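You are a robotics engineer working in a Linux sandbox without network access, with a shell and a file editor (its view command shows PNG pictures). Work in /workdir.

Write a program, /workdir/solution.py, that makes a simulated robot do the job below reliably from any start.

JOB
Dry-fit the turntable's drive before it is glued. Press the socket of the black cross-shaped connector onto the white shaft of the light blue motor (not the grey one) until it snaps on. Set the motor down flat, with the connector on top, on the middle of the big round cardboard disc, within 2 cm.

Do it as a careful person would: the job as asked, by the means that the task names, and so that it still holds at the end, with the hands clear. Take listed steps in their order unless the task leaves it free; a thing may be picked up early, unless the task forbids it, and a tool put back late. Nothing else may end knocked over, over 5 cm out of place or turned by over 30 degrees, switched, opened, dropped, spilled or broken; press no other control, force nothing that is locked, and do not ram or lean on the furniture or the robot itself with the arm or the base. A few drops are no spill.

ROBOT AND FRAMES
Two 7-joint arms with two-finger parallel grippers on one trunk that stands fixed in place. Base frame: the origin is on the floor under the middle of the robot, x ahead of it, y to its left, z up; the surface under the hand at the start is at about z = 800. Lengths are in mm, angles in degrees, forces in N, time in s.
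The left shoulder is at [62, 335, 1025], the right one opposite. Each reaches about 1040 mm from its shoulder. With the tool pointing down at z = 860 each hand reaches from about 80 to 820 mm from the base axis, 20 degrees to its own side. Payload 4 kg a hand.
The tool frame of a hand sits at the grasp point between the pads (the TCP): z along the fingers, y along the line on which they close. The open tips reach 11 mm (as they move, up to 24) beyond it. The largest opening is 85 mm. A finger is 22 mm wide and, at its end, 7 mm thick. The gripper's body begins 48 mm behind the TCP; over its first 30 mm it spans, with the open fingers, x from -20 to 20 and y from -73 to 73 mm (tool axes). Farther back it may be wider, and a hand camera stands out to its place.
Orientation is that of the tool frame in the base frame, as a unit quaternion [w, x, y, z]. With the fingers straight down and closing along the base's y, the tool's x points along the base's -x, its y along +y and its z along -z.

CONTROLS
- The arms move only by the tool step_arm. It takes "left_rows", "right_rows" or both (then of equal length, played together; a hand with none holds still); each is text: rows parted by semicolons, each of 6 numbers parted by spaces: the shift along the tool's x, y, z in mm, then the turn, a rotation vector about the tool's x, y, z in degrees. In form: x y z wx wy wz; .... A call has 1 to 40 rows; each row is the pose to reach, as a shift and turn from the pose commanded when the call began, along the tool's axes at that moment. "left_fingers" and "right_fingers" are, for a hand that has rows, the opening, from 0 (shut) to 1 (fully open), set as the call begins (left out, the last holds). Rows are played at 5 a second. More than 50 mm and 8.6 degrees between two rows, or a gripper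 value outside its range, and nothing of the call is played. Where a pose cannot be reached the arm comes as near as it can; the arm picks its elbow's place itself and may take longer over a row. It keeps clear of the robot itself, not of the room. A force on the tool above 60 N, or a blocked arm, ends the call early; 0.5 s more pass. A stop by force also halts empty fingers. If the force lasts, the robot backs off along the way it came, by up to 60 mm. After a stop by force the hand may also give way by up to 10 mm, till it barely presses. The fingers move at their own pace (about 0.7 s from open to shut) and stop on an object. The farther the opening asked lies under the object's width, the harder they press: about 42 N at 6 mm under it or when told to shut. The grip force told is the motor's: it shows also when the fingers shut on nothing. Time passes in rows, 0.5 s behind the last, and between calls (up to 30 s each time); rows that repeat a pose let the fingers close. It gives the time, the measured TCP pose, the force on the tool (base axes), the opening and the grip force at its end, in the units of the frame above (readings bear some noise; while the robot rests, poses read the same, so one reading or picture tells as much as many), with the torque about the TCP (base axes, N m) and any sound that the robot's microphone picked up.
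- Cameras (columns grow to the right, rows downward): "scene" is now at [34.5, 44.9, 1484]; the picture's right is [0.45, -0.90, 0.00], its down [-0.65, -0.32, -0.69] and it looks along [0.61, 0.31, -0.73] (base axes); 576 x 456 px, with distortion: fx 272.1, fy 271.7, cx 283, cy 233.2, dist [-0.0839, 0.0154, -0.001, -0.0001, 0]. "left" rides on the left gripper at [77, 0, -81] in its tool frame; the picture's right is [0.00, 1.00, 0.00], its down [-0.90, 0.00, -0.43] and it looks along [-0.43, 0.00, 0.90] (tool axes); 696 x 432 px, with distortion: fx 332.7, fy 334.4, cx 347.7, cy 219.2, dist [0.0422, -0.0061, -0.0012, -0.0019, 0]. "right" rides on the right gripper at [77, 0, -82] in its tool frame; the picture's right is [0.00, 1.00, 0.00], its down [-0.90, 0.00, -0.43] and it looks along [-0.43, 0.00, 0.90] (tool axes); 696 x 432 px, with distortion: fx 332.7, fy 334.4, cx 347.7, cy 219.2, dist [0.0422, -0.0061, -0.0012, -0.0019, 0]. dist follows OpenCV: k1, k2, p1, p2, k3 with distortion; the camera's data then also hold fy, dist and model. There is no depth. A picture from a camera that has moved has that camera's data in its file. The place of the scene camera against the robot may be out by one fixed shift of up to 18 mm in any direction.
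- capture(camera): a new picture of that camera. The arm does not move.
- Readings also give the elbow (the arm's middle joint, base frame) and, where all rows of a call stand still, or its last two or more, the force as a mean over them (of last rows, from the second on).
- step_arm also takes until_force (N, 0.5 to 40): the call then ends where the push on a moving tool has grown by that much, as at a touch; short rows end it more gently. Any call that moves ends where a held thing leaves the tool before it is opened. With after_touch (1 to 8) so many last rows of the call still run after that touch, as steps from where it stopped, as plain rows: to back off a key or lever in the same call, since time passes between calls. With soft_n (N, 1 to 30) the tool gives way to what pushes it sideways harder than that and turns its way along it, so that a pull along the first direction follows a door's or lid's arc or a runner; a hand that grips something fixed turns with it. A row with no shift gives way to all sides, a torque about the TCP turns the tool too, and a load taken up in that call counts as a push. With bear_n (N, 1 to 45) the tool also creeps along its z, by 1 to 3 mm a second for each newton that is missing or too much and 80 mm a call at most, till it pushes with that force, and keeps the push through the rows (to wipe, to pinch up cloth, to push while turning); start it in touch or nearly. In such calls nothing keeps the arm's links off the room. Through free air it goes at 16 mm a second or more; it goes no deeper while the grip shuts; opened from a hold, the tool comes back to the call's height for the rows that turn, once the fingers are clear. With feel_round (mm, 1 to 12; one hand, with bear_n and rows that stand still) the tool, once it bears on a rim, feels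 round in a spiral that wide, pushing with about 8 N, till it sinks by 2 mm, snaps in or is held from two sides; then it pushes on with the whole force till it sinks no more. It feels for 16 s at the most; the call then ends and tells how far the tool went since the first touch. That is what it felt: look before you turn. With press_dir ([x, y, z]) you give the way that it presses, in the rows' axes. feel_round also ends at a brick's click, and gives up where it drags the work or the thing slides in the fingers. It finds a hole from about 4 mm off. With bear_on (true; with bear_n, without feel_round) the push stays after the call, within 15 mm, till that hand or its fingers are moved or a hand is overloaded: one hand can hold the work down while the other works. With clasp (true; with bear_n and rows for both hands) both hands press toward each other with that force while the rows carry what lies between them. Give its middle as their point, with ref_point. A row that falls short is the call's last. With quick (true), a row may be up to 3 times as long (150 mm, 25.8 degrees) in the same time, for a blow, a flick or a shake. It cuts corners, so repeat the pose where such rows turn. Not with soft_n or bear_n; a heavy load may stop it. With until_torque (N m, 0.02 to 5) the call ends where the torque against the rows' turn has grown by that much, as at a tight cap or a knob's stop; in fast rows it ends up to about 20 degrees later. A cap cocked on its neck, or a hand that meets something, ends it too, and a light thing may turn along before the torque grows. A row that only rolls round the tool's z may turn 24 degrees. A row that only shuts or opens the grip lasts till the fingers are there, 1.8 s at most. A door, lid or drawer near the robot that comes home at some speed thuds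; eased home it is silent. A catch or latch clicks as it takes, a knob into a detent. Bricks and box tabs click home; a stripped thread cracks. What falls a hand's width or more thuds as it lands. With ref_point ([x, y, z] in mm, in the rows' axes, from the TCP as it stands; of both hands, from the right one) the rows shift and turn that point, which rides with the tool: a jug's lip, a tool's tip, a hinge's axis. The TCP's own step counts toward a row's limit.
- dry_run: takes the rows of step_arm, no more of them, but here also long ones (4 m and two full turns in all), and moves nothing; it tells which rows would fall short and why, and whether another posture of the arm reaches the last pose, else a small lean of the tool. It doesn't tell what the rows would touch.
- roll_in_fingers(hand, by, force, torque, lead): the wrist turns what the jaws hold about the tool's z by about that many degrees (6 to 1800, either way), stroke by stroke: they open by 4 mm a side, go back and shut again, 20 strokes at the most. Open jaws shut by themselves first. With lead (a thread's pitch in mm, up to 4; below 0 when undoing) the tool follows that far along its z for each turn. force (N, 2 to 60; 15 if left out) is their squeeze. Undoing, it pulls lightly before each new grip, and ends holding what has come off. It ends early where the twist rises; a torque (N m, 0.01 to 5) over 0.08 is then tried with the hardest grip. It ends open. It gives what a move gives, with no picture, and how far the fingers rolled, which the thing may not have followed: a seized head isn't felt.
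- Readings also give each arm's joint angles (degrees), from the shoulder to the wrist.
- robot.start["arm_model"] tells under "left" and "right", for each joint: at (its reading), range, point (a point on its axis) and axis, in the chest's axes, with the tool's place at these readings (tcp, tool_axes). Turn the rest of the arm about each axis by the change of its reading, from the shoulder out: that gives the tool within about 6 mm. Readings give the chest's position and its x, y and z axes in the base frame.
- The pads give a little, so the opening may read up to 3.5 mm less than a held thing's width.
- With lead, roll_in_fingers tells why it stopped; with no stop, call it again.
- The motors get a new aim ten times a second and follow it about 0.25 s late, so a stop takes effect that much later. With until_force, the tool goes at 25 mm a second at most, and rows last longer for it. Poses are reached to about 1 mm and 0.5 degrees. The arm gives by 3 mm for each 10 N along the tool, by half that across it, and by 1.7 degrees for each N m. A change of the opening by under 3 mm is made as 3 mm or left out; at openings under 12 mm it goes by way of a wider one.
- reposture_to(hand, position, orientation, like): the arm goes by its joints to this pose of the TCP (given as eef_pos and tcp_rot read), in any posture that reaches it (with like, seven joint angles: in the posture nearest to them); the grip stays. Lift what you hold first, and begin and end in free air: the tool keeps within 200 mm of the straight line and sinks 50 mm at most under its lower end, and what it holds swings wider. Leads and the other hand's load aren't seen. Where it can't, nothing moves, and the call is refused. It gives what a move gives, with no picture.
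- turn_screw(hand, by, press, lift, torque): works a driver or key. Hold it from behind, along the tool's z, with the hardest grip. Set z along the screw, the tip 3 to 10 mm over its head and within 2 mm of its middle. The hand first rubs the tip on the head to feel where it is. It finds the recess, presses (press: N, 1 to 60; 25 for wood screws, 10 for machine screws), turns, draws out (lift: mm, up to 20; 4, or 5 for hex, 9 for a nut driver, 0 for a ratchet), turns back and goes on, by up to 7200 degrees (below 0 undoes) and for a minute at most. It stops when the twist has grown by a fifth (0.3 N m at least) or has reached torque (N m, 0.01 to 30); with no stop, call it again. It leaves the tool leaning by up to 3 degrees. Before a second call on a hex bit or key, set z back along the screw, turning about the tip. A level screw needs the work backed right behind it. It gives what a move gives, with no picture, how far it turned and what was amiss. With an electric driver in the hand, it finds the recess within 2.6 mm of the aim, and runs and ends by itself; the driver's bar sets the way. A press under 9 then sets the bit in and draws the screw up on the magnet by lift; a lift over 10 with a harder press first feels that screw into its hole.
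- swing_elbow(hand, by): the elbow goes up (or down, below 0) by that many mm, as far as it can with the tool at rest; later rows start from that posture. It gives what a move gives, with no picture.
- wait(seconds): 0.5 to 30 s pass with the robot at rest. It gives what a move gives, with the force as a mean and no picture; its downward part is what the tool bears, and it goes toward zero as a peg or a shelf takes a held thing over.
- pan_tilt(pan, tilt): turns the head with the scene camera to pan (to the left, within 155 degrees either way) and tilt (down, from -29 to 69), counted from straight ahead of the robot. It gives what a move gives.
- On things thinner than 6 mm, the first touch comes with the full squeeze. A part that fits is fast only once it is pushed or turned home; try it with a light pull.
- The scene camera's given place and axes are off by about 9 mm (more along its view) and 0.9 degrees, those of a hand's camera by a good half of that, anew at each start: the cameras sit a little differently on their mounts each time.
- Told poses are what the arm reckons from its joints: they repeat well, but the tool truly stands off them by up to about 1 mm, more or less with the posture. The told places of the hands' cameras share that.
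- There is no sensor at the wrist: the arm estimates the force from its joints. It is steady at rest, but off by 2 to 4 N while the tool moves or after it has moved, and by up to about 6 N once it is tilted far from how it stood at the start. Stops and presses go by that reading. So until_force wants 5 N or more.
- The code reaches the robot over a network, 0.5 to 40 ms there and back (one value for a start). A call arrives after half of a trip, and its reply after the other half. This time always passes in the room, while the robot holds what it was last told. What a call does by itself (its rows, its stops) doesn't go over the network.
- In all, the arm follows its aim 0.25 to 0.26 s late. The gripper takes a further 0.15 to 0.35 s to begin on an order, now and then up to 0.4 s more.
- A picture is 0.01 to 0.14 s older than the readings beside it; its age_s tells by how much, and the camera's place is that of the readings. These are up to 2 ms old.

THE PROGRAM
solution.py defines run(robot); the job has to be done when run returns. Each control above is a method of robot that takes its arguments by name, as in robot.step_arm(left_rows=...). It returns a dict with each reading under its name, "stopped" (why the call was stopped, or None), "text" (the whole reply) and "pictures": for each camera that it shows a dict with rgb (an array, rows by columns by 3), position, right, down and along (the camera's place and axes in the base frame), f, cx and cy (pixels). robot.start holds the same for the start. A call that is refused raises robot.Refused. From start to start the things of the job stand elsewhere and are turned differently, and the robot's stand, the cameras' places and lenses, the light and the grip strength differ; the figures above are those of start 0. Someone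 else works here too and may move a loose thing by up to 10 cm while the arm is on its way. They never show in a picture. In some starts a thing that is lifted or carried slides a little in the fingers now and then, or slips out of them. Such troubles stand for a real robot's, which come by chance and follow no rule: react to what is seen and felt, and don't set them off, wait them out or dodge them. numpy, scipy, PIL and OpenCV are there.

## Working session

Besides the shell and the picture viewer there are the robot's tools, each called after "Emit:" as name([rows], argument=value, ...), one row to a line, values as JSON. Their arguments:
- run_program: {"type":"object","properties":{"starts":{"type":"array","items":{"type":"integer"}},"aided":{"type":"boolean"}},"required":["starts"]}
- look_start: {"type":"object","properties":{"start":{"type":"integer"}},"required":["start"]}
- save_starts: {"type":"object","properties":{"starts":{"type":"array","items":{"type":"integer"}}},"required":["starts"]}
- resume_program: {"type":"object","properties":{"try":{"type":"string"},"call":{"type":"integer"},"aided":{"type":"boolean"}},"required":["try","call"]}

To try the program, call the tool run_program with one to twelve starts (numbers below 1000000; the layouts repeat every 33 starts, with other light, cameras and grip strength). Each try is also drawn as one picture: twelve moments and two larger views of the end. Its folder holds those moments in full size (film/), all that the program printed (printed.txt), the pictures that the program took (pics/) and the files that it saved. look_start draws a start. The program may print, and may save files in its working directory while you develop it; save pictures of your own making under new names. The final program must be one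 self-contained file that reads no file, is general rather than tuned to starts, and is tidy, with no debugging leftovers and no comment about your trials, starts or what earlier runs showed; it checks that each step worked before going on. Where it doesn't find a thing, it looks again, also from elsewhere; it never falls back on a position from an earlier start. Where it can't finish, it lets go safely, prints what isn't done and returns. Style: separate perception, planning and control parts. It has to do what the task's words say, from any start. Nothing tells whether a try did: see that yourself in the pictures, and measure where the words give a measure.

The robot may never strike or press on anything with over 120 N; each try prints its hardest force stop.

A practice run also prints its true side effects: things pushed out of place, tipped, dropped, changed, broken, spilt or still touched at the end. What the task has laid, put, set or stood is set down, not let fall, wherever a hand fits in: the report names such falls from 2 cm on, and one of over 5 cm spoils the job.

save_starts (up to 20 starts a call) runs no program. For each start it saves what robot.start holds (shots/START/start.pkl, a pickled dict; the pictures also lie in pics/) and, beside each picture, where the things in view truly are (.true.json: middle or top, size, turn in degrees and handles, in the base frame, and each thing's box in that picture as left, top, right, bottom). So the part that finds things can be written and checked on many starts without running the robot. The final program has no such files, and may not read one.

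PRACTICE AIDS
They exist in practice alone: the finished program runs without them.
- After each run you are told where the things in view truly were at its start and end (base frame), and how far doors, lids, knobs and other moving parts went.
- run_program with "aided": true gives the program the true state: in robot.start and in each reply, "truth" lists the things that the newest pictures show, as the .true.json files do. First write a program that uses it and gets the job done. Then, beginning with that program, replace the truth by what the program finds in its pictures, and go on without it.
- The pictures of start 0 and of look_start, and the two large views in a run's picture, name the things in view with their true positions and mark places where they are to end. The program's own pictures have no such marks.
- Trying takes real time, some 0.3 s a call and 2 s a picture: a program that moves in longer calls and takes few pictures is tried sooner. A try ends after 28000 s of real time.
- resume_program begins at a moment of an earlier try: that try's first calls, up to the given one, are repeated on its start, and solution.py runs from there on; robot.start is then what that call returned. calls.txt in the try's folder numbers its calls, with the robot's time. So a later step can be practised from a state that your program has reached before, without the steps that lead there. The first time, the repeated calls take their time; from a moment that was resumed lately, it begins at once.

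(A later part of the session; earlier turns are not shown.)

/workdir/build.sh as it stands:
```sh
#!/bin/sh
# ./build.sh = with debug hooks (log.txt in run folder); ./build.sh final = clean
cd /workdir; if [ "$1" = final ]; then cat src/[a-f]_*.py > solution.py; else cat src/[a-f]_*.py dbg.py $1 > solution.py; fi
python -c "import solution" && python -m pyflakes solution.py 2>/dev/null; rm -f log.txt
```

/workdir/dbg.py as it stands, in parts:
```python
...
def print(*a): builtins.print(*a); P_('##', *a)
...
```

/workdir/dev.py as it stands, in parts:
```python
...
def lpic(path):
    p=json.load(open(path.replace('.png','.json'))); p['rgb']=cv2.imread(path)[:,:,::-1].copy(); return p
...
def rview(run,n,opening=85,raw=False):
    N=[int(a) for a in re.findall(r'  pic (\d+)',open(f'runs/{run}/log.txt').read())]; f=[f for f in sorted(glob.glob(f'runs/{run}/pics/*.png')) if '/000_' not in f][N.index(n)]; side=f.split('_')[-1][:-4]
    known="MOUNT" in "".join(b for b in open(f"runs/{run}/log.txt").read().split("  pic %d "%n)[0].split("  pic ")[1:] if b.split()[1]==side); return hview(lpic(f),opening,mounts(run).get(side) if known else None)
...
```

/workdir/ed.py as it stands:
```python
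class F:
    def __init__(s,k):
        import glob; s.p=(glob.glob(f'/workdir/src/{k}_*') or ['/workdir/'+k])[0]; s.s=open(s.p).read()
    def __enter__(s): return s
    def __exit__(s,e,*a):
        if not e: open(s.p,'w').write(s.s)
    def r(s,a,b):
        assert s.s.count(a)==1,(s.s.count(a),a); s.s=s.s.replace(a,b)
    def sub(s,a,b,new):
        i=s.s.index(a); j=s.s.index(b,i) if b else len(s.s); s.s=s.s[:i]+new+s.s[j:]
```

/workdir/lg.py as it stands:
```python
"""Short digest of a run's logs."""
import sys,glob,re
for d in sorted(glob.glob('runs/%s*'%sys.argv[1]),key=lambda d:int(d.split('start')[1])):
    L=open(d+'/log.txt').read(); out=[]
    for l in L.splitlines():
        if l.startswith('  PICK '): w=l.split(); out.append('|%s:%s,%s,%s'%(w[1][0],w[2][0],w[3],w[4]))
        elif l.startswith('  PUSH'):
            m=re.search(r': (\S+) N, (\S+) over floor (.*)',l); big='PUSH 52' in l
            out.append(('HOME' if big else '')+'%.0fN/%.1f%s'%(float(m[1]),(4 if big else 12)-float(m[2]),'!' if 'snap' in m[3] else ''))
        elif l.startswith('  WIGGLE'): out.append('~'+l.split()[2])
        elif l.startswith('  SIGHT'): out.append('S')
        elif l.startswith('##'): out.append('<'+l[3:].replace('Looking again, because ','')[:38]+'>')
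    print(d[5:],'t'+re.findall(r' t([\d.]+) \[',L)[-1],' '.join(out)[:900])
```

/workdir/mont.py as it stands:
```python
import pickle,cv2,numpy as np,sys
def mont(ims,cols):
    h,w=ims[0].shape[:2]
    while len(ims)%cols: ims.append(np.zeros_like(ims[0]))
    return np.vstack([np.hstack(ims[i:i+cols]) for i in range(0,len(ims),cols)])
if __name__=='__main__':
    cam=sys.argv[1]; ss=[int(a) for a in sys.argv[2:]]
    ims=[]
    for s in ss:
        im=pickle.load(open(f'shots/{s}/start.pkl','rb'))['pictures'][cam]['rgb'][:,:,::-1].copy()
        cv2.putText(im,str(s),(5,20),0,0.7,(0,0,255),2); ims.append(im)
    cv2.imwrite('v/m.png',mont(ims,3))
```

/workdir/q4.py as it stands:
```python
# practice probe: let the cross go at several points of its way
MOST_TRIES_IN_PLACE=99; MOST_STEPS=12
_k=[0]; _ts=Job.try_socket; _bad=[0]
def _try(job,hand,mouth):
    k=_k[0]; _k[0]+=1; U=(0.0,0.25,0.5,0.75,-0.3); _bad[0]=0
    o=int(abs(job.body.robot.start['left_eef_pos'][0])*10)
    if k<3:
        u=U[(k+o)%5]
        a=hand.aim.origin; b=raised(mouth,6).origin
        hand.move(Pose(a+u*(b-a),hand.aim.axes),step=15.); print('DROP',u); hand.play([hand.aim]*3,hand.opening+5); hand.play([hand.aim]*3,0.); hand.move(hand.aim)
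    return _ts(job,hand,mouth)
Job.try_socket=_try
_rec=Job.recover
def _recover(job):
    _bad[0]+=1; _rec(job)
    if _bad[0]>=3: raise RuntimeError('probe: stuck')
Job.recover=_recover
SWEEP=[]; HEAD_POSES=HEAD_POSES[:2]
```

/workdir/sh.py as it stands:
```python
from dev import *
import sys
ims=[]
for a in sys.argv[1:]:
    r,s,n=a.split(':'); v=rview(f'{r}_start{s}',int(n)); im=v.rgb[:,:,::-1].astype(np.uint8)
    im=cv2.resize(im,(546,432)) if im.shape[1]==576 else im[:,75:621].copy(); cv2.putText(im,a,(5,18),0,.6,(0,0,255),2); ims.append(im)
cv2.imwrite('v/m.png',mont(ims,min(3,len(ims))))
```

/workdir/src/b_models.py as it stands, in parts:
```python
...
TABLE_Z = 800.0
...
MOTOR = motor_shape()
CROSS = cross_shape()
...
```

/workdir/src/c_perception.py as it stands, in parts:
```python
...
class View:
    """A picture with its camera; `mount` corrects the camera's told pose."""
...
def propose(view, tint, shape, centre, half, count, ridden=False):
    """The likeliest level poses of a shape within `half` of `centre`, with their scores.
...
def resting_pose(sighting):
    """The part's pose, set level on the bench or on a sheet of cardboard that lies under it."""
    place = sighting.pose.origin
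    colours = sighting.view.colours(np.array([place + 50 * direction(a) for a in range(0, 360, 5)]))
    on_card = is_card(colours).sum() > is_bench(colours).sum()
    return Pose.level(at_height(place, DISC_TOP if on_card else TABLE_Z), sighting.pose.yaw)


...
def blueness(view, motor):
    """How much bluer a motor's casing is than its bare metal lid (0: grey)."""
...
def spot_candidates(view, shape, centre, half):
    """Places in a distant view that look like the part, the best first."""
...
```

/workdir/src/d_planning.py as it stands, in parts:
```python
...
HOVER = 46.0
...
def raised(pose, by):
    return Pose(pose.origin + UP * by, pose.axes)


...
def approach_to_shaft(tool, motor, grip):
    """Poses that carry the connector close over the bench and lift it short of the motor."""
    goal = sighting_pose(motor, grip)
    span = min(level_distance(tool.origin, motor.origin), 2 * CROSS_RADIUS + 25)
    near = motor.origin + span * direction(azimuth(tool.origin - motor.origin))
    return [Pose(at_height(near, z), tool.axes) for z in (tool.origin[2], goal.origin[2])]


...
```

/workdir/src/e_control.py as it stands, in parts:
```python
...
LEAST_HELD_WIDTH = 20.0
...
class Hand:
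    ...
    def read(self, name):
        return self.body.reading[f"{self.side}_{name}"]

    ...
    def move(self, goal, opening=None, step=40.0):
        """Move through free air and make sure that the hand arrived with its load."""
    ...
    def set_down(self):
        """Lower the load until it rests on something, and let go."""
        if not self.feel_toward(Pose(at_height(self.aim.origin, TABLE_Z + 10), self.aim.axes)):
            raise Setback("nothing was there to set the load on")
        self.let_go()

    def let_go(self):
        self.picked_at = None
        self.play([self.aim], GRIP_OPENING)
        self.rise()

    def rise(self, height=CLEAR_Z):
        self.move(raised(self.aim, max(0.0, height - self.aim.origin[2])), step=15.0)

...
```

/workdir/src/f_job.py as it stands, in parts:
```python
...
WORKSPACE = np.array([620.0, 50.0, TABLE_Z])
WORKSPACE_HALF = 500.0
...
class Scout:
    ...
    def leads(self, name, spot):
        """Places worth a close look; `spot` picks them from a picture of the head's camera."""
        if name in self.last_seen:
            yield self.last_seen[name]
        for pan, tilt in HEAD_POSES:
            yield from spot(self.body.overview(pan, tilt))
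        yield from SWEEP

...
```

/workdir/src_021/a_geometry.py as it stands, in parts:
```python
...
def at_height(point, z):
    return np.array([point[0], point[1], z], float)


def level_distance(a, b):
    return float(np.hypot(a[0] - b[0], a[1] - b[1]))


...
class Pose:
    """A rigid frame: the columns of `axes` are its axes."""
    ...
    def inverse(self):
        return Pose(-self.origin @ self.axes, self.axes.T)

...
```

Emit:
run_program(starts=[6,3,10,12,21,25], aided=true)

```text
start 6: the program ran to its end; ended at 331 s after 235 calls; force stops 0; side effects: none; picture: runs/024_start6/film.png
truly, at the start (base frame, mm): blue motor shaft middle [519.0, 183.0, 830.0], turned to 0.0 degrees (shut 0.0, open 360.0); blue turntable motor middle [504.0, 167.0, 812.0], turned -134.0 degrees; cardboard disc middle top [800.0, 0.0, 804.0], turned -90.0 degrees; black cross connector middle [546.0, -98.0, 807.0], turned -90.0 degrees; big cardboard offcut middle [695.0, 319.0, 802.0], turned -88.0 degrees; super glue tube middle [699.0, -298.0, 805.0], turned 118.0 degrees; cardboard disc middle [799.0, 0.0, 804.0], turned -90.0 degrees
truly, at the end (base frame, mm): blue turntable motor middle [792.0, -3.0, 816.0], turned -155.0 degrees; cardboard disc middle top [801.0, 0.0, 804.0], turned -90.0 degrees; small cardboard offcut middle [691.0, -559.0, 802.0], turned 1.0 degrees; big cardboard offcut middle [695.0, 319.0, 802.0], turned -88.0 degrees; pencil middle [725.0, -425.0, 804.0], turned -76.0 degrees; motor lead connector middle [715.0, 616.0, 805.0], turned -32.0 degrees; super glue tube middle [699.0, -298.0, 805.0], turned 118.0 degrees
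truly, parts that move: blue motor shaft turns from 0 (shut) to 360 (open) degrees: 0 at the start, 0 to 0 on the way, 0 at the end; dial turns from 0 (shut) to 355 (open) degrees: 0 at the start, 0 to 0 on the way, 0 at the end; grey motor shaft turns from 0 (shut) to 360 (open) degrees: 0 at the start, 0 to 0 on the way, 0 at the end
DROP 0.5
Looking again, because the left hand lost what it held.
DROP 0.75
Looking again, because the left hand lost what it held.
DROP -0.3
Looking again, because the left hand lost what it held.
Done: the connector is snapped on and the motor stands on the disc's middle.

start 3: the program crashed; ended at 251 s after 159 calls; force stops 0; side effects: connector tipped; picture: runs/024_start3/film.png
truly, at the start (base frame, mm): blue motor shaft middle [528.0, 43.0, 830.0], turned to 0.0 degrees (shut 0.0, open 360.0); blue turntable motor middle [507.0, 38.0, 812.0], turned -167.0 degrees; cardboard disc middle top [800.0, -50.0, 804.0], turned -90.0 degrees; black cross connector middle [546.0, -148.0, 807.0], turned -90.0 degrees; super glue tube middle [699.0, -348.0, 805.0], turned 118.0 degrees; super glue tube cap middle [726.0, -334.0, 806.0], turned 118.0 degrees; big cardboard offcut middle [695.0, 269.0, 802.0], turned -88.0 degrees; pencil middle [725.0, -475.0, 804.0], turned -76.0 degrees; middle black plastic scrap middle [835.0, -338.0, 801.0], turned -115.0 degrees; cardboard disc middle [799.0, -49.0, 804.0], turned -90.0 degrees
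truly, at the end (base frame, mm): blue turntable motor middle [584.0, 134.0, 812.0], turned 131.0 degrees; cardboard disc middle top [800.0, -50.0, 804.0], turned -90.0 degrees; multimeter dial middle [929.0, -480.0, 833.0], turned to -48.0 degrees (shut -48.0, open 48.0); multimeter middle [928.0, -480.0, 814.0], turned -90.0 degrees; black test probe middle [916.0, -411.0, 806.0], turned 177.0 degrees; black test lead middle [914.0, -393.0, 803.0]; red test probe middle [916.0, -549.0, 806.0], turned -177.0 degrees; red test lead middle [914.0, -567.0, 803.0]; middle black plastic scrap middle [835.0, -338.0, 801.0], turned -115.0 degrees; long black plastic scrap middle [905.0, -342.0, 801.0], turned -28.0 degrees; pencil middle [725.0, -475.0, 804.0], turned -76.0 degrees; short black plastic scrap middle [968.0, -318.0, 801.0], turned -80.0 degrees; super glue tube cap middle [726.0, -334.0, 806.0], turned 118.0 degrees; super glue tube middle [699.0, -348.0, 805.0], turned 118.0 degrees; lamp button middle [1109.0, -338.0, 826.0], slid to -0.0 (shut 0.0, open 4.0); pen pot middle [1162.0, -550.0, 849.0], turned -90.0 degrees
truly, parts that move: blue motor shaft turns from 0 (shut) to 360 (open) degrees: 0 at the start, 0 to 0 on the way, 0 at the end; multimeter dial turns from -48 (shut) to 48 (open) degrees: -48 at the start, -48 to -48 on the way, -48 at the end; dial turns from 0 (shut) to 355 (open) degrees: 0 at the start, 0 to 0 on the way, 0 at the end; lamp button slides from 0 (shut) to 4 (open) mm: -0 at the start, -0 to -0 on the way, -0 at the end; left turn button turns from 0 (shut) to 90 (open) degrees: 0 at the start, 0 to 0 on the way, 0 at the end; third right parts cabinet drawer slides from 0 (shut) to 125 (open) mm: 0 at the start, 0 to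 0 on the way, 0 at the end; second right parts cabinet drawer slides from 0 (shut) to 125 (open) mm: 0 at the start, 0 to 0 on the way, 0 at the end; bottom right parts cabinet drawer slides from 0 (shut) to 125 (open) mm: 0 at the start, 0 to 0 on the way, 0 at the end
DROP 0.25
Looking again, because the right hand lost what it held.
DROP 0.5
Looking again, because the left hand lost what it held.
DROP 0.75
Looking again, because the left hand lost what it held.
Looking again, because the connector was not found.
Looking again, because the connector was not found.
Traceback (most recent call last):
  File "solution.py", line 1326, in run
    job.advance()
    ~~~~~~~~~~~^^
  File "solution.py", line 1351, in g
    r = f(*a, **k)
  File "solution.py", line 1149, in advance
    self.bring_together(motor, edge_distance(sighting.view, motor.origin) < EDGE_ROOM)
    ~~~~~~~~~~~~~~~~~~~^^^^^^^^^^^^^^^^^^^^^^^^^^^^^^^^^^^^^^^^^^^^^^^^^^^^^^^^^^^^^^^
  File "solution.py", line 1160, in bring_together
    sighting = self.scout.find(CROSS)
  File "solution.py", line 1074, in find
    raise Setback(f"the {shape.name} was not found")
<run_path>.Setback: the connector was not found

During handling of the above exception, another exception occurred:

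Traceback (most recent call last):
  File "solution.py", line 1329, in run
    job.recover()
    ~~~~~~~~~~~^^
  File "solution.py", line 1399, in _recover
    if _bad[0]>=3: raise RuntimeError('probe: stuck')
                   ^^^^^^^^^^^^^^^^^^^^^^^^^^^^^^^^^^
RuntimeError: probe: stuck

start 10: the program crashed; ended at 232 s after 139 calls; force stops 0; side effects: connector tipped; picture: runs/024_start10/film.png
truly, at the start (base frame, mm): blue motor shaft middle [480.0, 29.0, 830.0], turned to 0.0 degrees (shut 0.0, open 360.0); blue turntable motor middle [491.0, 10.0, 812.0], turned -60.0 degrees; cardboard disc middle top [800.0, -50.0, 804.0], turned -90.0 degrees; black cross connector middle [546.0, -148.0, 807.0], turned -90.0 degrees; super glue tube middle [699.0, -348.0, 805.0], turned 118.0 degrees; super glue tube cap middle [726.0, -334.0, 806.0], turned 118.0 degrees; big cardboard offcut middle [695.0, 269.0, 802.0], turned -88.0 degrees; pencil middle [725.0, -475.0, 804.0], turned -76.0 degrees
truly, at the end (base frame, mm): blue turntable motor middle [492.0, 18.0, 812.0], turned -53.0 degrees; cardboard disc middle top [800.0, -50.0, 804.0], turned -90.0 degrees; toy car middle [1035.0, 295.0, 831.0], turned -65.0 degrees; washer middle [1127.0, 281.0, 815.0], turned -85.0 degrees; grey motor shaft middle [1057.0, 127.0, 830.0], turned to 0.0 degrees (shut 0.0, open 360.0); grey spare motor middle [1038.0, 116.0, 812.0], turned -150.0 degrees; steel parts dish middle [1145.0, 285.0, 817.0], turned -90.0 degrees; plywood display base middle [830.0, 450.0, 816.0], turned 180.0 degrees; nut middle [1155.0, 303.0, 818.0], turned -87.0 degrees; nut middle [1161.0, 269.0, 818.0], turned -68.0 degrees; third right parts cabinet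 drawer middle [1131.0, 474.0, 902.0], slid to 0.0 (shut 0.0, open 125.0); bottom right parts cabinet drawer middle [1131.0, 474.0, 829.0], slid to 0.0 (shut 0.0, open 125.0); top right parts cabinet drawer middle [1131.0, 474.0, 1048.0], slid to 0.0 (shut 0.0, open 125.0); big cardboard offcut middle [695.0, 269.0, 802.0], turned -88.0 degrees; second third parts cabinet drawer middle [1131.0, 571.0, 975.0], slid to 0.0 (shut 0.0, open 125.0); bottom third parts cabinet drawer middle [1131.0, 571.0, 829.0], slid to 0.0 (shut 0.0, open 125.0)
truly, parts that move: blue motor shaft turns from 0 (shut) to 360 (open) degrees: 0 at the start, 0 to 0 on the way, -0 at the end; multimeter dial turns from -48 (shut) to 48 (open) degrees: -48 at the start, -48 to -48 on the way, -48 at the end; dial turns from 0 (shut) to 355 (open) degrees: 0 at the start, 0 to 0 on the way, 0 at the end; glue stick in the gun slides from 0 (shut) to 72 (open) mm: 0 at the start, 0 to 0 on the way, 0 at the end; lamp button slides from 0 (shut) to 4 (open) mm: -0 at the start, -0 to -0 on the way, -0 at the end; third right parts cabinet drawer slides from 0 (shut) to 125 (open) mm: 0 at the start, 0 to 0 on the way, 0 at the end; second right parts cabinet drawer slides from 0 (shut) to 125 (open) mm: 0 at the start, 0 to 0 on the way, 0 at the end; bottom right parts cabinet drawer slides from 0 (shut) to 125 (open) mm: 0 at the start, 0 to 0 on the way, 0 at the end
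DROP 0.5
Looking again, because the right hand lost what it held.
DROP 0.75
Looking again, because the left hand lost what it held.
Looking again, because the connector was not found.
Looking again, because the connector was not found.
Traceback (most recent call last):
  File "solution.py", line 1326, in run
    job.advance()
    ~~~~~~~~~~~^^
  File "solution.py", line 1351, in g
    r = f(*a, **k)
  File "solution.py", line 1149, in advance
    self.bring_together(motor, edge_distance(sighting.view, motor.origin) < EDGE_ROOM)
    ~~~~~~~~~~~~~~~~~~~^^^^^^^^^^^^^^^^^^^^^^^^^^^^^^^^^^^^^^^^^^^^^^^^^^^^^^^^^^^^^^^
  File "solution.py", line 1160, in bring_together
    sighting = self.scout.find(CROSS)
  File "solution.py", line 1074, in find
    raise Setback(f"the {shape.name} was not found")
<run_path>.Setback: the connector was not found

During handling of the above exception, another exception occurred:

Traceback (most recent call last):
  File "solution.py", line 1329, in run
    job.recover()
    ~~~~~~~~~~~^^
  File "solution.py", line 1399, in _recover
    if _bad[0]>=3: raise RuntimeError('probe: stuck')
                   ^^^^^^^^^^^^^^^^^^^^^^^^^^^^^^^^^^
RuntimeError: probe: stuck

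start 12: the program ran to its end; ended at 309 s after 227 calls; force stops 0; side effects: none; picture: runs/024_start12/film.png
truly, at the start (base frame, mm): blue motor shaft middle [585.0, 301.0, 830.0], turned to 0.0 degrees (shut 0.0, open 360.0); blue turntable motor middle [581.0, 279.0, 812.0], turned -102.0 degrees; cardboard disc middle top [850.0, 0.0, 804.0], turned -90.0 degrees; black cross connector middle [596.0, -98.0, 807.0], turned -90.0 degrees; big cardboard offcut middle [745.0, 319.0, 802.0], turned -88.0 degrees; super glue tube middle [749.0, -298.0, 805.0], turned 118.0 degrees; super glue tube cap middle [776.0, -284.0, 806.0], turned 118.0 degrees; cardboard disc middle [849.0, 0.0, 804.0], turned -90.0 degrees; pencil middle [775.0, -425.0, 804.0], turned -76.0 degrees; middle black plastic scrap middle [885.0, -288.0, 801.0], turned -115.0 degrees
truly, at the end (base frame, mm): blue turntable motor middle [840.0, -1.0, 816.0], turned -157.0 degrees; cardboard disc middle top [850.0, 0.0, 804.0], turned -90.0 degrees; small cardboard offcut middle [741.0, -559.0, 802.0], turned 1.0 degrees; big cardboard offcut middle [745.0, 319.0, 802.0], turned -88.0 degrees
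truly, parts that move: blue motor shaft turns from 0 (shut) to 360 (open) degrees: 0 at the start, 0 to 0 on the way, 0 at the end; dial turns from 0 (shut) to 355 (open) degrees: 0 at the start, 0 to 0 on the way, 0 at the end; grey motor shaft turns from 0 (shut) to 360 (open) degrees: 0 at the start, 0 to 0 on the way, 0 at the end
DROP 0.25
Looking again, because the left hand lost what it held.
DROP 0.5
Looking again, because the left hand lost what it held.
DROP 0.75
Looking again, because the left hand lost what it held.
Done: the connector is snapped on and the motor stands on the disc's middle.

start 21: the program crashed; ended at 152 s after 83 calls; force stops 0; side effects: none; picture: runs/024_start21/film.png
truly, at the start (base frame, mm): blue motor shaft middle [532.0, -17.0, 830.0], turned to 0.0 degrees (shut 0.0, open 360.0); blue turntable motor middle [530.0, 4.0, 812.0], turned 95.0 degrees; cardboard disc middle top [800.0, -50.0, 804.0], turned -90.0 degrees; black cross connector middle [546.0, -148.0, 807.0], turned -90.0 degrees; super glue tube middle [699.0, -348.0, 805.0], turned 118.0 degrees; super glue tube cap middle [726.0, -334.0, 806.0], turned 118.0 degrees; big cardboard offcut middle [695.0, 269.0, 802.0], turned -88.0 degrees; pencil middle [725.0, -475.0, 804.0], turned -76.0 degrees
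truly, at the end (base frame, mm): blue turntable motor middle [530.0, 4.0, 812.0], turned 95.0 degrees; cardboard disc middle top [800.0, -50.0, 804.0], turned -90.0 degrees; multimeter dial middle [929.0, -480.0, 833.0], turned to -48.0 degrees (shut -48.0, open 48.0); multimeter middle [928.0, -480.0, 814.0], turned -90.0 degrees; red test probe middle [916.0, -549.0, 806.0], turned -177.0 degrees; black test probe middle [916.0, -412.0, 806.0], turned 177.0 degrees; red test lead middle [914.0, -567.0, 803.0]; black test lead middle [914.0, -393.0, 803.0]; long black plastic scrap middle [905.0, -342.0, 801.0], turned -28.0 degrees; middle black plastic scrap middle [835.0, -338.0, 801.0], turned -115.0 degrees; pencil middle [725.0, -475.0, 804.0], turned -76.0 degrees; short black plastic scrap middle [968.0, -318.0, 801.0], turned -80.0 degrees; super glue tube cap middle [726.0, -334.0, 806.0], turned 118.0 degrees; super glue tube middle [699.0, -348.0, 805.0], turned 118.0 degrees; lamp button middle [1109.0, -338.0, 826.0], slid to -0.0 (shut 0.0, open 4.0); pen pot middle [1162.0, -550.0, 849.0], turned -90.0 degrees
truly, parts that move: blue motor shaft turns from 0 (shut) to 360 (open) degrees: 0 at the start, 0 to 0 on the way, -0 at the end; multimeter dial turns from -48 (shut) to 48 (open) degrees: -48 at the start, -48 to -48 on the way, -48 at the end; dial turns from 0 (shut) to 355 (open) degrees: 0 at the start, 0 to 0 on the way, 0 at the end; glue stick in the gun slides from 0 (shut) to 72 (open) mm: 0 at the start, 0 to 0 on the way, 0 at the end; lamp button slides from 0 (shut) to 4 (open) mm: -0 at the start, -0 to -0 on the way, -0 at the end; right turn button turns from 0 (shut) to 90 (open) degrees: -0 at the start, -0 to -0 on the way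, -0 at the end; third right parts cabinet drawer slides from 0 (shut) to 125 (open) mm: 0 at the start, 0 to 0 on the way, 0 at the end; bottom right parts cabinet drawer slides from 0 (shut) to 125 (open) mm: 0 at the start, 0 to 0 on the way, 0 at the end
DROP 0.25
Looking again, because the right hand lost what it held.
Looking again, because the connector was not found.
Looking again, because the connector was not found.
Traceback (most recent call last):
  File "solution.py", line 1326, in run
    job.advance()
    ~~~~~~~~~~~^^
  File "solution.py", line 1351, in g
    r = f(*a, **k)
  File "solution.py", line 1149, in advance
    self.bring_together(motor, edge_distance(sighting.view, motor.origin) < EDGE_ROOM)
    ~~~~~~~~~~~~~~~~~~~^^^^^^^^^^^^^^^^^^^^^^^^^^^^^^^^^^^^^^^^^^^^^^^^^^^^^^^^^^^^^^^
  File "solution.py", line 1160, in bring_together
    sighting = self.scout.find(CROSS)
  File "solution.py", line 1074, in find
    raise Setback(f"the {shape.name} was not found")
<run_path>.Setback: the connector was not found

During handling of the above exception, another exception occurred:

Traceback (most recent call last):
  File "solution.py", line 1329, in run
    job.recover()
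    ~~~~~~~~~~~^^
  File "solution.py", line 1399, in _recover
    if _bad[0]>=3: raise RuntimeError('probe: stuck')
                   ^^^^^^^^^^^^^^^^^^^^^^^^^^^^^^^^^^
RuntimeError: probe: stuck

start 25: the program ran to its end; ended at 379 s after 266 calls; force stops 0; side effects: none; picture: runs/024_start25/film.png
truly, at the start (base frame, mm): blue motor shaft middle [416.0, 121.0, 830.0], turned to 0.0 degrees (shut 0.0, open 360.0); blue turntable motor middle [438.0, 124.0, 812.0], turned 8.0 degrees; cardboard disc middle top [750.0, -50.0, 804.0], turned -90.0 degrees; black cross connector middle [496.0, -148.0, 807.0], turned -90.0 degrees; big cardboard offcut middle [645.0, 269.0, 802.0], turned -88.0 degrees; super glue tube middle [649.0, -348.0, 805.0], turned 118.0 degrees; super glue tube cap middle [676.0, -334.0, 806.0], turned 118.0 degrees
truly, at the end (base frame, mm): blue turntable motor middle [744.0, -54.0, 816.0], turned -138.0 degrees; cardboard disc middle top [751.0, -50.0, 804.0], turned -90.0 degrees; small cardboard offcut middle [641.0, -609.0, 802.0], turned 1.0 degrees; motor lead connector middle [665.0, 566.0, 805.0], turned -32.0 degrees; pencil middle [675.0, -475.0, 804.0], turned -76.0 degrees; big cardboard offcut middle [645.0, 269.0, 802.0], turned -88.0 degrees; super glue tube middle [649.0, -348.0, 805.0], turned 118.0 degrees; motor lead middle [628.0, 722.0, 811.0]; super glue tube cap middle [676.0, -334.0, 806.0], turned 118.0 degrees; left turn button middle [762.0, 491.0, 835.0], turned to 0.0 degrees (shut 0.0, open 90.0); right turn button middle [762.0, 409.0, 835.0], turned to -0.0 degrees (shut 0.0, open 90.0); glue stick in the gun middle [751.0, -713.0, 913.0], slid to 0.0 (shut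 0.0, open 72.0)
truly, parts that move: blue motor shaft turns from 0 (shut) to 360 (open) degrees: 0 at the start, 0 to 0 on the way, 0 at the end; right turn button turns from 0 (shut) to 90 (open) degrees: -0 at the start, -0 to -0 on the way, -0 at the end; glue stick in the gun slides from 0 (shut) to 72 (open) mm: 0 at the start, 0 to 0 on the way, 0 at the end; left turn button turns from 0 (shut) to 90 (open) degrees: 0 at the start, 0 to 0 on the way, 0 at the end; dial turns from 0 (shut) to 355 (open) degrees: 0 at the start, 0 to 0 on the way, 0 at the end
DROP 0.75
Looking again, because the right hand lost what it held.
DROP -0.3
Looking again, because the right hand lost what it held.
DROP 0.0
Looking again, because the right hand lost what it held.
Done: the connector is snapped on and the motor stands on the disc's middle.
```

```bash
cd /workdir; python lg.py 024
```

```text
024_start3 t251.0 |c:r,h137,l0 S <DROP 0.25> <the right hand lost what it held.> |c:r,h137,l0 |c:l,h137,l0 S <DROP 0.5> <the left hand lost what it held.> |c:l,h137,l0 S <DROP 0.75> <the left hand lost what it held.> <the connector was not found.> <the connector was not found.>
024_start6 t330.7 |c:l,h47,l0 S <DROP 0.5> <the left hand lost what it held.> |c:l,h137,l0 |c:l,h137,l0 S <DROP 0.75> <the left hand lost what it held.> |c:l,h137,l0 |c:l,h137,l0 S <DROP -0.3> <the left hand lost what it held.> |c:l,h137,l0 |c:l,h137,l0 S 14N/0.1 ~-0.2 16N/-0.2 S 7N/3.0 17N/5.0 15N/8.9! |m:r,h-180,l20 <Done: the connector is snapped on and >
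024_start10 t231.8 |c:r,h137,l0 S <DROP 0.5> <the right hand lost what it held.> |c:r,h137,l0 |c:l,h47,l0 S <DROP 0.75> <the left hand lost what it held.> <the connector was not found.> <the connector was not found.>
024_start12 t309.4 |c:l,h47,l0 S <DROP 0.25> <the left hand lost what it held.> |c:l,h47,l0 |c:l,h137,l0 S <DROP 0.5> <the left hand lost what it held.> |c:l,h137,l0 |c:l,h47,l0 S <DROP 0.75> <the left hand lost what it held.> |c:l,h137,l0 S 8N/3.4 16N/4.4 19N/5.0 HOME18N/0.1! |m:r,h-180,l30 <Done: the connector is snapped on and >
024_start21 t152.0 |c:r,h47,l0 S <DROP 0.25> <the right hand lost what it held.> <the connector was not found.> <the connector was not found.>
024_start25 t378.5 |c:r,h47,l0 S <DROP 0.75> <the right hand lost what it held.> |c:r,h47,l0 |c:r,h47,l0 S <DROP -0.3> <the right hand lost what it held.> |c:r,h47,l0 |c:r,h47,l0 S <DROP 0.0> <the right hand lost what it held.> |c:r,h47,l0 |c:r,h47,l0 S 14N/3.8 ~4.1 16N/4.3 21N/4.6 HOME28N/0.3! |m:r,h-180,l10 <Done: the connector is snapped on and >
```

```bash
cd /workdir; for s in 3 10 21; do echo == $s; tac runs/024_start$s/log.txt | awk '{print} /DROP/{exit}' | tac | grep -E "DROP|##|pic|FIND|fit|op " | head -24 | cut -c1-170; done
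```

```text
== 3
## DROP 0.75
    110 L t172.8 [595.  132.1 868.3] h-93 l0.2 F [1.1, 1.9, 1.3] op 34.6 j7 57.6   
    111 L t174.3 [595.  132.1 868.3] h-93 l0.2 F [1.1, 1.7, 1.4] op 7.7 j7 57.6   
    112 L t175.2 [595.  132.1 868.3] h-93 l0.2 F [1.4, 1.5, 1.2] op 7.7 j7 57.6   
## Looking again, because the left hand lost what it held.
    113 L t176.6 [595.  132.1 868.4] h-93 l0.2 F [1.1, 1.3, 1.3] op 51.2 j7 57.6   
    114 L t177.7 [594.8 131.8 885.4] h-93 l0.2 F [-0.1, 1.8, 1.0] op 51.2 j7 58.1   
    115 L t180.2 [610.4 119.9 924.6] h-21 l0.1 F [1.7, 0.8, -0.1] op 85.1 j7 -4.2   
  pic 116 left
     fit motor [590.4 128.2 802.4] yaw 130.3 tilt 0.7 q0.85 s1.00
     fit connector [594.4 118.7 827.2] yaw 128.6 tilt 0.8 q0.21 s1.00
  FIND motor [590.2 127.8 800. ] -> ('[590.4 128.2 802.4] yaw 130.3 tilt 0.7', 'q0.85 s1.00', None, 'blue 0.22')
    117 L t182.1 [533.7  86.7 925.2] h-28 l0.1 F [1.7, 1.2, 0.3] op 85.1 j7 -5.6   
  pic 118 left
     fit connector [584.4 136.3 820.9] yaw -116.1 tilt 2.2 q0.20 s1.00
     fit connector [619.1 234.8 797.6] yaw -88.4 tilt 0.9 q0.25 s1.00
  FIND connector [514.5  96.6 800. ] -> None
    119 L t186.3 [ 400.1  500.1 1049.2] h26 l0.2 F [1.2, -0.2, -0.2] op 85.1 j7 2.9   
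  pic 122 scene
    123 L t192.2 [608.7 155.8 924.5] h30 l0.2 F [1.1, 0.7, 0.1] op 85.1 j7 -47.4   
  pic 124 left
     fit connector [583.7 140.  805.2] yaw -37.1 tilt 2.5 q0.37 s1.00
  FIND connector [590. 144. 800.] -> None
    125 L t196.0 [ 400.7  499.2 1048.7] h26 l0.3 F [1.5, 1.8, -0.7] op 85.1 j7 2.3   
== 10
## DROP 0.75
    88 L t139.8 [473.7  27.3 869. ] h-13 l0.2 F [-0.7, 0.2, -0.8] op 38.8 j7 -27.1   
    89 L t141.6 [473.9  26.6 871.2] h-13 l0.5 F [-0.9, 0.4, 2.4] op 7.7 j7 -27.0   
    90 L t142.5 [473.9  26.6 871.2] h-13 l0.5 F [-0.8, 0.4, 2.4] op 7.7 j7 -27.1   
## Looking again, because the left hand lost what it held.
    91 L t144.2 [473.8  26.7 871.6] h-13 l0.6 F [-0.1, 0.6, -1.3] op 51.2 j7 -27.0   
    92 L t145.3 [474.   27.3 884.7] h-13 l0.2 F [-0.3, -0.3, -1.2] op 51.2 j7 -27.2   
    93 L t146.6 [506.4   5.4 924.8] h-37 l0.3 F [-1.1, 0.5, -0.9] op 85.2 j7 -5.4   
  pic 94 left
     fit motor [487.6  23.3 801.2] yaw -52.0 tilt 0.7 q0.82 s1.00
     fit connector [496.4   9.7 834.3] yaw 121.4 tilt 2.9 q0.20 s1.00
  FIND motor [488.5  18.  800. ] -> ('[487.6  23.3 801.2] yaw -52.0 tilt 0.7', 'q0.82 s1.00', None, 'blue 0.34')
    95 L t148.7 [446.5 -98.5 924.6] h-48 l0.3 F [0.6, 0.4, -1.3] op 85.2 j7 -6.6   
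  pic 96 left
     fit connector [ 351.9 -130.9  792.2] yaw -2.4 tilt 1.7 q0.28 s0.95
     fit connector [495.    6.  804.1] yaw -175.2 tilt 0.7 q0.17 s0.62
     fit connector [322.4 -78.5 786.1] yaw -136.3 tilt 0.7 q0.15 s0.76
  FIND connector [432.3 -81.4 800. ] -> None
    97 L t153.8 [ 399.9  499.6 1049.9] h26 l0.2 F [-1.5, -0.3, -1.6] op 85.2 j7 3.5   
  pic 100 scene
    101 R t160.6 [ 864.2 -398.4  909.8] h49 l40.0 F [0.5, 1.2, 0.8] op 85.2 j7 63.6   
  pic 102 right
     fit connector [ 923.3 -409.2  830.8] yaw -2.2 tilt 0.2 q0.29 s0.78
     fit connector [ 881.7 -461.4  799.7] yaw 101.8 tilt 0.6 q0.22 s0.48
== 21
## DROP 0.25
    33 R t59.5 [551.5 -10.8 869.1] h142 l0.3 F [-0.6, -0.3, -0.5] op 38.5 j7 77.3   
    34 R t61.2 [551.4 -11.1 868.9] h142 l0.2 F [-1.1, -0.3, -0.3] op 0.0 j7 76.8   
    35 R t62.1 [551.4 -11.1 869. ] h142 l0.2 F [-1.1, -0.3, -0.3] op 0.0 j7 76.8   
## Looking again, because the right hand lost what it held.
    36 R t63.4 [551.4 -11.1 869. ] h142 l0.2 F [-1.1, -0.3, -0.4] op 51.5 j7 76.8   
    37 R t64.5 [551.2 -11.1 885.1] h142 l0.2 F [-0.7, -2.2, -1.4] op 51.5 j7 77.6   
    38 R t68.0 [545.2  20.2 924.8] h36 l0.0 F [-2.0, -2.6, -0.6] op 85.3 j7 -19.3   
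  pic 39 right
     fit motor [532.4  -2.3 800.9] yaw 95.0 tilt 0.9 q0.94 s1.00
     fit connector [533.    9.7 832.4] yaw -93.5 tilt 0.5 q0.16 s1.00
  FIND motor [527.6   6.9 800. ] -> ('[532.4  -2.3 800.9] yaw 95.0 tilt 0.9', 'q0.94 s1.00', None, 'blue 0.29')
    40 R t70.1 [ 563.9 -131.6  925.4] h22 l0.0 F [-0.8, -1.7, 0.1] op 85.3 j7 -21.3   
  pic 41 right
     fit connector [622.6 -18.8 798.4] yaw -32.4 tilt 0.3 q0.99 s0.53
     fit connector [ 652.2 -109.6  795.6] yaw 113.2 tilt 0.1 q0.19 s0.75
     fit connector [529.5 -12.8 798.8] yaw 115.3 tilt 0.2 q0.13 s1.00
  FIND connector [ 543.5 -139.5  800. ] -> None
    42 R t74.0 [ 400.9 -499.2 1050.7] h-26 l0.2 F [-1.3, -0.5, 0.2] op 85.3 j7 -8.2   
  pic 45 scene
    46 R t80.9 [ 860.8 -408.3  897.3] h49 l49.9 F [-1.6, -1.1, 1.1] op 85.3 j7 65.8   
  pic 47 right
     fit connector [ 926.8 -413.9  818.6] yaw -3.2 tilt 0.3 q0.56 s0.74
     fit connector [ 993.1 -471.6  782.3] yaw -138.2 tilt 1.8 q0.19 s0.97
```

```bash
cd /workdir && python sh.py 024:3:116 024:3:124 024:10:94 024:21:39 024:21:45 024:10:100
```

```text
(no output)
```

View /workdir/v/m.png

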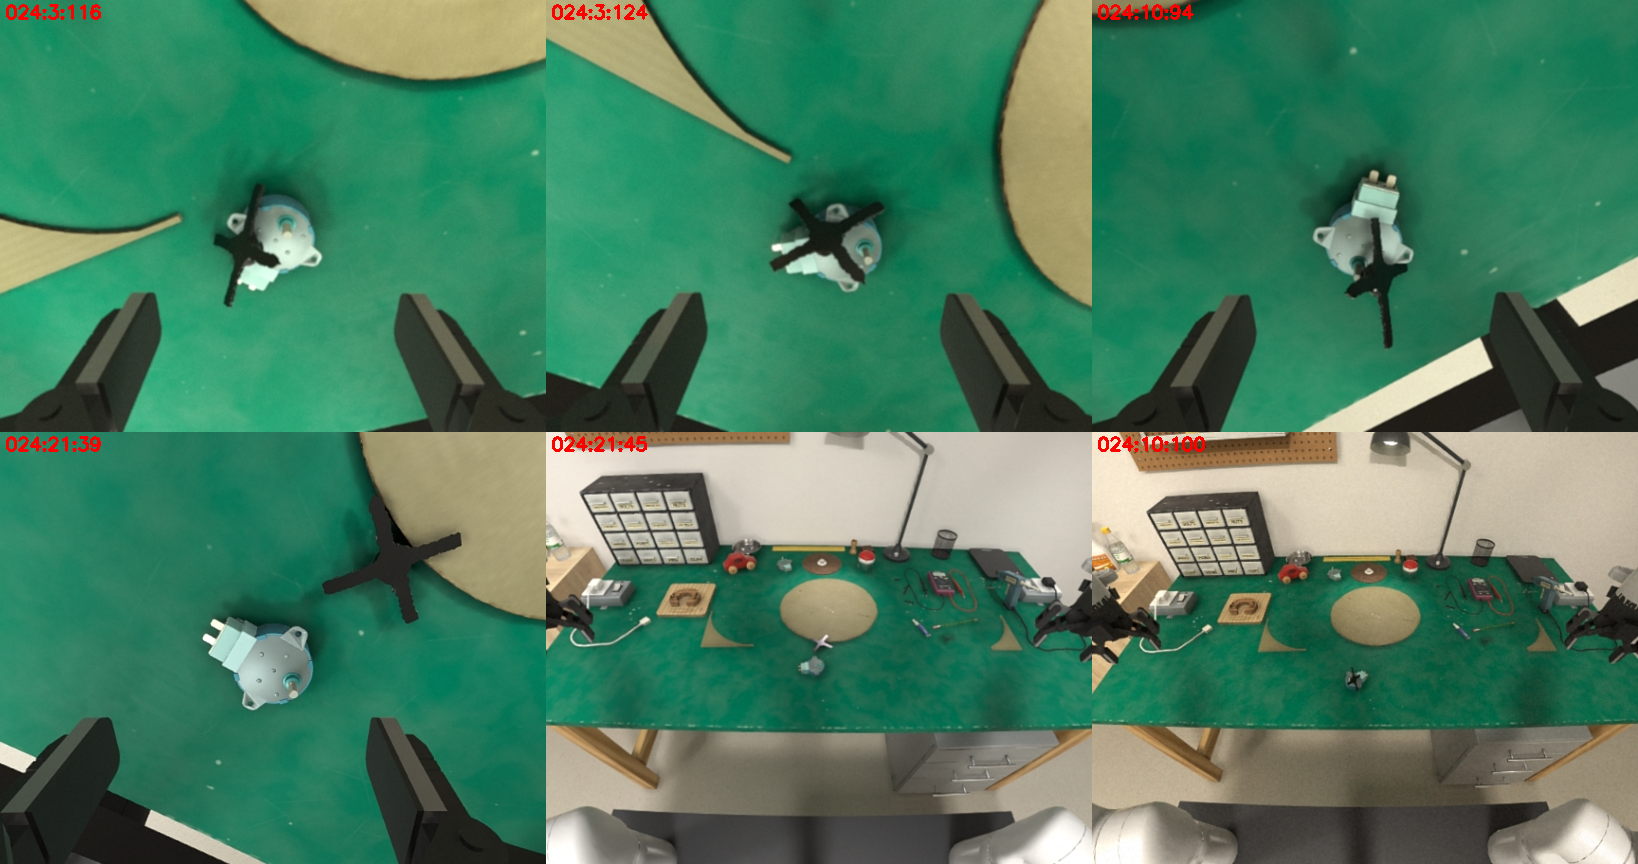

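```bash
cd /workdir && cat > e2.py <<'EOF'
from ed import F
with F('e') as f:
    f.sub('''        if self.picked_at and self.opening > LEAST_HELD_WIDTH:
            with suppress''','''        self.let_go()


''' if False else None,'''        place, self.picked_at = self.picked_at, None
        if place and self.opening > EMPTY_OPENING:
            # A narrow grip means that the load has swung round and hangs lower.
            above = raised(place, HOVER - 2 if self.opening > LEAST_HELD_WIDTH else HOVER + 25)
            with suppress(Setback):
                self.rise(above.origin[2])
                self.move(above, step=20.0)
        if place and self.opening > EMPTY_OPENING:
            with suppress(Setback):
                self.set_down()
        self.let_go()


''')
    f.r('''LEAST_HELD_WIDTH = 20.0
''','''LEAST_HELD_WIDTH = 20.0
EMPTY_OPENING = 2.0
''')
with F('c') as f:
    f.sub('''    tint = view.tint(centre, 300)
''','''def find_discs''','''    def best(rated, count):
        rated = sorted(rated, key=lambda entry: -entry[0])
        return [pose.origin for rating, pose in rated[:count] if rating > 0.4]

    tint = view.tint(centre, 300)
    grey = propose(view, tint, shape, centre, half, 8)
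    if shape is MOTOR:
        return best([(score + np.clip(blueness(view, pose), 0, 0.15) - 0.25, pose) for score, pose in grey], 2)
    # From afar the thin arms take on the bench's colour, but they are dark unless they gleam.
    light = view.rgb.max(axis=2)
    contrast = light / (cv2.medianBlur(light.astype(np.uint8), 31) + np.float32(1))
    tint = tint * np.clip(contrast, 0, 1.5) ** 2 + np.maximum(contrast - 1, 0)
    return best(propose(view, tint, shape, centre, half, 8), 2) + best(grey, 2)


''')
with F('f') as f:
    f.r('''    def leads(self, name, spot):
        """Places worth a close look; `spot` picks them from a picture of the head's camera."""
        if name in self.last_seen:
            yield self.last_seen[name]
''','''    def leads(self, name, spot):
        """Places worth a close look; `spot` picks them from a picture of the head's camera."""
        yield from self.likely_places.get(name, [])
''')
    f.r('self.last_seen = {}','self.likely_places = {}')
    f.r('self.last_seen[shape.name] = resting_pose(sighting).origin','self.likely_places[shape.name] = [resting_pose(sighting).origin]')
    f.r('self.last_seen["disc"] = found[0]','self.likely_places["disc"] = found[:1]')
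    f.r('''        goal = plan.goal @ held.inverse()
        hand.move(Pose(at_height(goal.origin, hand.aim.origin[2]), goal.axes), step=15.0)
        self.scout.last_seen[CROSS.name] = plan.goal.origin
''','''        self.scout.likely_places[CROSS.name] = [plan.goal.origin, motor.origin]
        goal = plan.goal @ held.inverse()
        hand.move(Pose(at_height(goal.origin, hand.aim.origin[2]), goal.axes), step=15.0)
''')
    f.r('self.scout.last_seen[MOTOR.name] = at_height(pose(held.origin), TABLE_Z)','self.scout.likely_places[MOTOR.name] = [at_height(pose(held.origin), TABLE_Z)]')
    f.r('''        for pose in approach_to_shaft(''','''        self.scout.likely_places[CROSS.name] = [cross.origin, motor.origin, (cross.origin + motor.origin) / 2]
        for pose in approach_to_shaft(''')
    f.r('first where they were last seen.','first where they were last seen or taken.')
EOF
python e2.py && tail -22 src/e_control.py && cat > t14.py <<'EOF'
from dev import *
for r,n in (('024_start21',45),('024_start10',100)):
    N=[int(a) for a in re.findall(r'  pic (\d+)',open(f'runs/{r}/log.txt').read())]; f=[f for f in sorted(glob.glob(f'runs/{r}/pics/*.png')) if '/000_' not in f][N.index(n)]
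    v=View(lpic(f)); print(spot_candidates(v,CROSS,WORKSPACE,WORKSPACE_HALF)); print([(round(s,2),p.origin) for s,p in propose(v,v.tint(WORKSPACE,300),CROSS,WORKSPACE,500,8)])
EOF
python t14.py; sed -i 's/^SWEEP=\[\]; //' q4.py; ./build.sh q4.py
```

```text
        self.picked_at = None
        self.play([self.aim], GRIP_OPENING)
        self.rise()

    def rise(self, height=CLEAR_Z):
        self.move(raised(self.aim, max(0.0, height - self.aim.origin[2])), step=15.0)

    def recover(self):
        """Put a load back where it was taken, open the fingers and get clear."""
        place, self.picked_at = self.picked_at, None
        if place and self.opening > EMPTY_OPENING:
            # A narrow grip means that the load has swung round and hangs lower.
            above = raised(place, HOVER - 2 if self.opening > LEAST_HELD_WIDTH else HOVER + 25)
            with suppress(Setback):
                self.rise(above.origin[2])
                self.move(above, step=20.0)
        if place and self.opening > EMPTY_OPENING:
            with suppress(Setback):
                self.set_down()
        self.let_go()


[array([ 914., -346.,  800.]), array([1036.,  284.,  800.]), array([638., -18., 800.]), array([ 712., -348.,  800.])]
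[(0.59, array([638., -18., 800.])), (0.4, array([ 712., -348.,  800.])), (0.38, array([554.,  12., 800.])), (0.37, array([1086., -198.,  800.])), (0.33, array([1100.,  130.,  800.])), (0.33, array([1084., -234.,  800.])), (0.33, array([ 880., -448.,  800.])), (0.31, array([1100.,  448.,  800.]))]
[array([ 906., -350.,  800.]), array([1004.,  282.,  800.]), array([ 704., -352.,  800.])]
[(0.41, array([ 704., -352.,  800.])), (0.38, array([506.,  20., 800.])), (0.35, array([1062., -228.,  800.])), (0.34, array([1074.,  122.,  800.])), (0.32, array([1076., -194.,  800.])), (0.32, array([ 876., -450.,  800.])), (0.31, array([1062.,  428.,  800.])), (0.29, array([ 918., -450.,  800.]))]
```

```bash
cd /workdir && export OMP_NUM_THREADS=1 && python - <<'EOF'
from ed import F
with F('c') as f:
    f.sub('''    def best(rated, count):''','''def find_discs''','''    tint = view.tint(centre, 300)
    rated = propose(view, tint, shape, centre, half, 8)
    if shape is MOTOR:
        rated = [(score + np.clip(blueness(view, pose), 0, 0.15) - 0.25, pose) for score, pose in rated]
    else:
        # From afar the thin arms take on the bench's colour, but they are dark unless they gleam.
        light = view.rgb.max(axis=2)
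        contrast = light / (cv2.medianBlur(light.astype(np.uint8), 31) + np.float32(1))
        tint = tint * np.clip(contrast, 0, 1.5) ** 2 + np.maximum(contrast - 1, 0)
        rated += propose(view, tint, shape, centre, half, 2)
    rated.sort(key=lambda entry: -entry[0])
    return [pose.origin for rating, pose in rated[:2] if rating > 0.4]


''')
EOF
cat > t14.py <<'EOF'
from dev import *
import sys
from multiprocessing import Pool
def one(d):
    L=open(d+'/log.txt').read(); N=[int(a) for a in re.findall(r'  pic (\d+)',L)]; fs=[f for f in sorted(glob.glob(d+'/pics/*.png')) if '/000_' not in f]
    a=L.split('CAND connector')
    if len(a)<2: return d,'-'
    n=int(re.findall(r'  pic (\d+)',a[0])[-1]); t=re.search(r"FIND connector .* -> \('\[\s*(\S+)\s+(\S+)",L); t=np.array([float(t[1]),float(t[2])])
    c=spot_candidates(View(lpic(fs[N.index(n)])),CROSS,WORKSPACE,WORKSPACE_HALF)
    return d[5:].replace('_start',':'),[round(level_distance(p,t)) for p in c]
print(Pool(8).map(one,[d for r in ('014','015','016','020') for d in sorted(glob.glob(f'runs/{r}*'))]))
EOF
python t14.py; ./build.sh q4.py
```

```text
[('014:0', [8, 6]), ('014:16', [23, 25]), ('014:17', [8, 8]), ('014:2', [14, 15]), ('014:4', [22, 228]), ('014:7', [3, 3]), ('015:1', [14, 15]), ('015:11', [5, 4]), ('015:12', [16, 16]), ('015:17', [8, 8]), ('015:5', [17, 14]), ('015:6', [4, 3]), ('015:8', [9, 9]), ('015:9', [26, 27]), ('016:13', [8, 6]), ('016:14', [10, 566]), ('016:15', [18, 18]), ('016:18', [14, 14]), ('016:19', [10, 10]), ('016:20', [17, 17]), ('016:21', [19, 22]), ('016:22', [23, 25]), ('016:23', [14, 14]), ('020:24', [16, 14]), ('020:25', [16, 18]), ('020:26', [31, 33]), ('020:27', [30, 31]), ('020:28', [30, 30]), ('020:29', [25, 24]), ('020:30', [25, 25]), ('020:31', [4, 6]), ('020:32', [26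, 28])]
```

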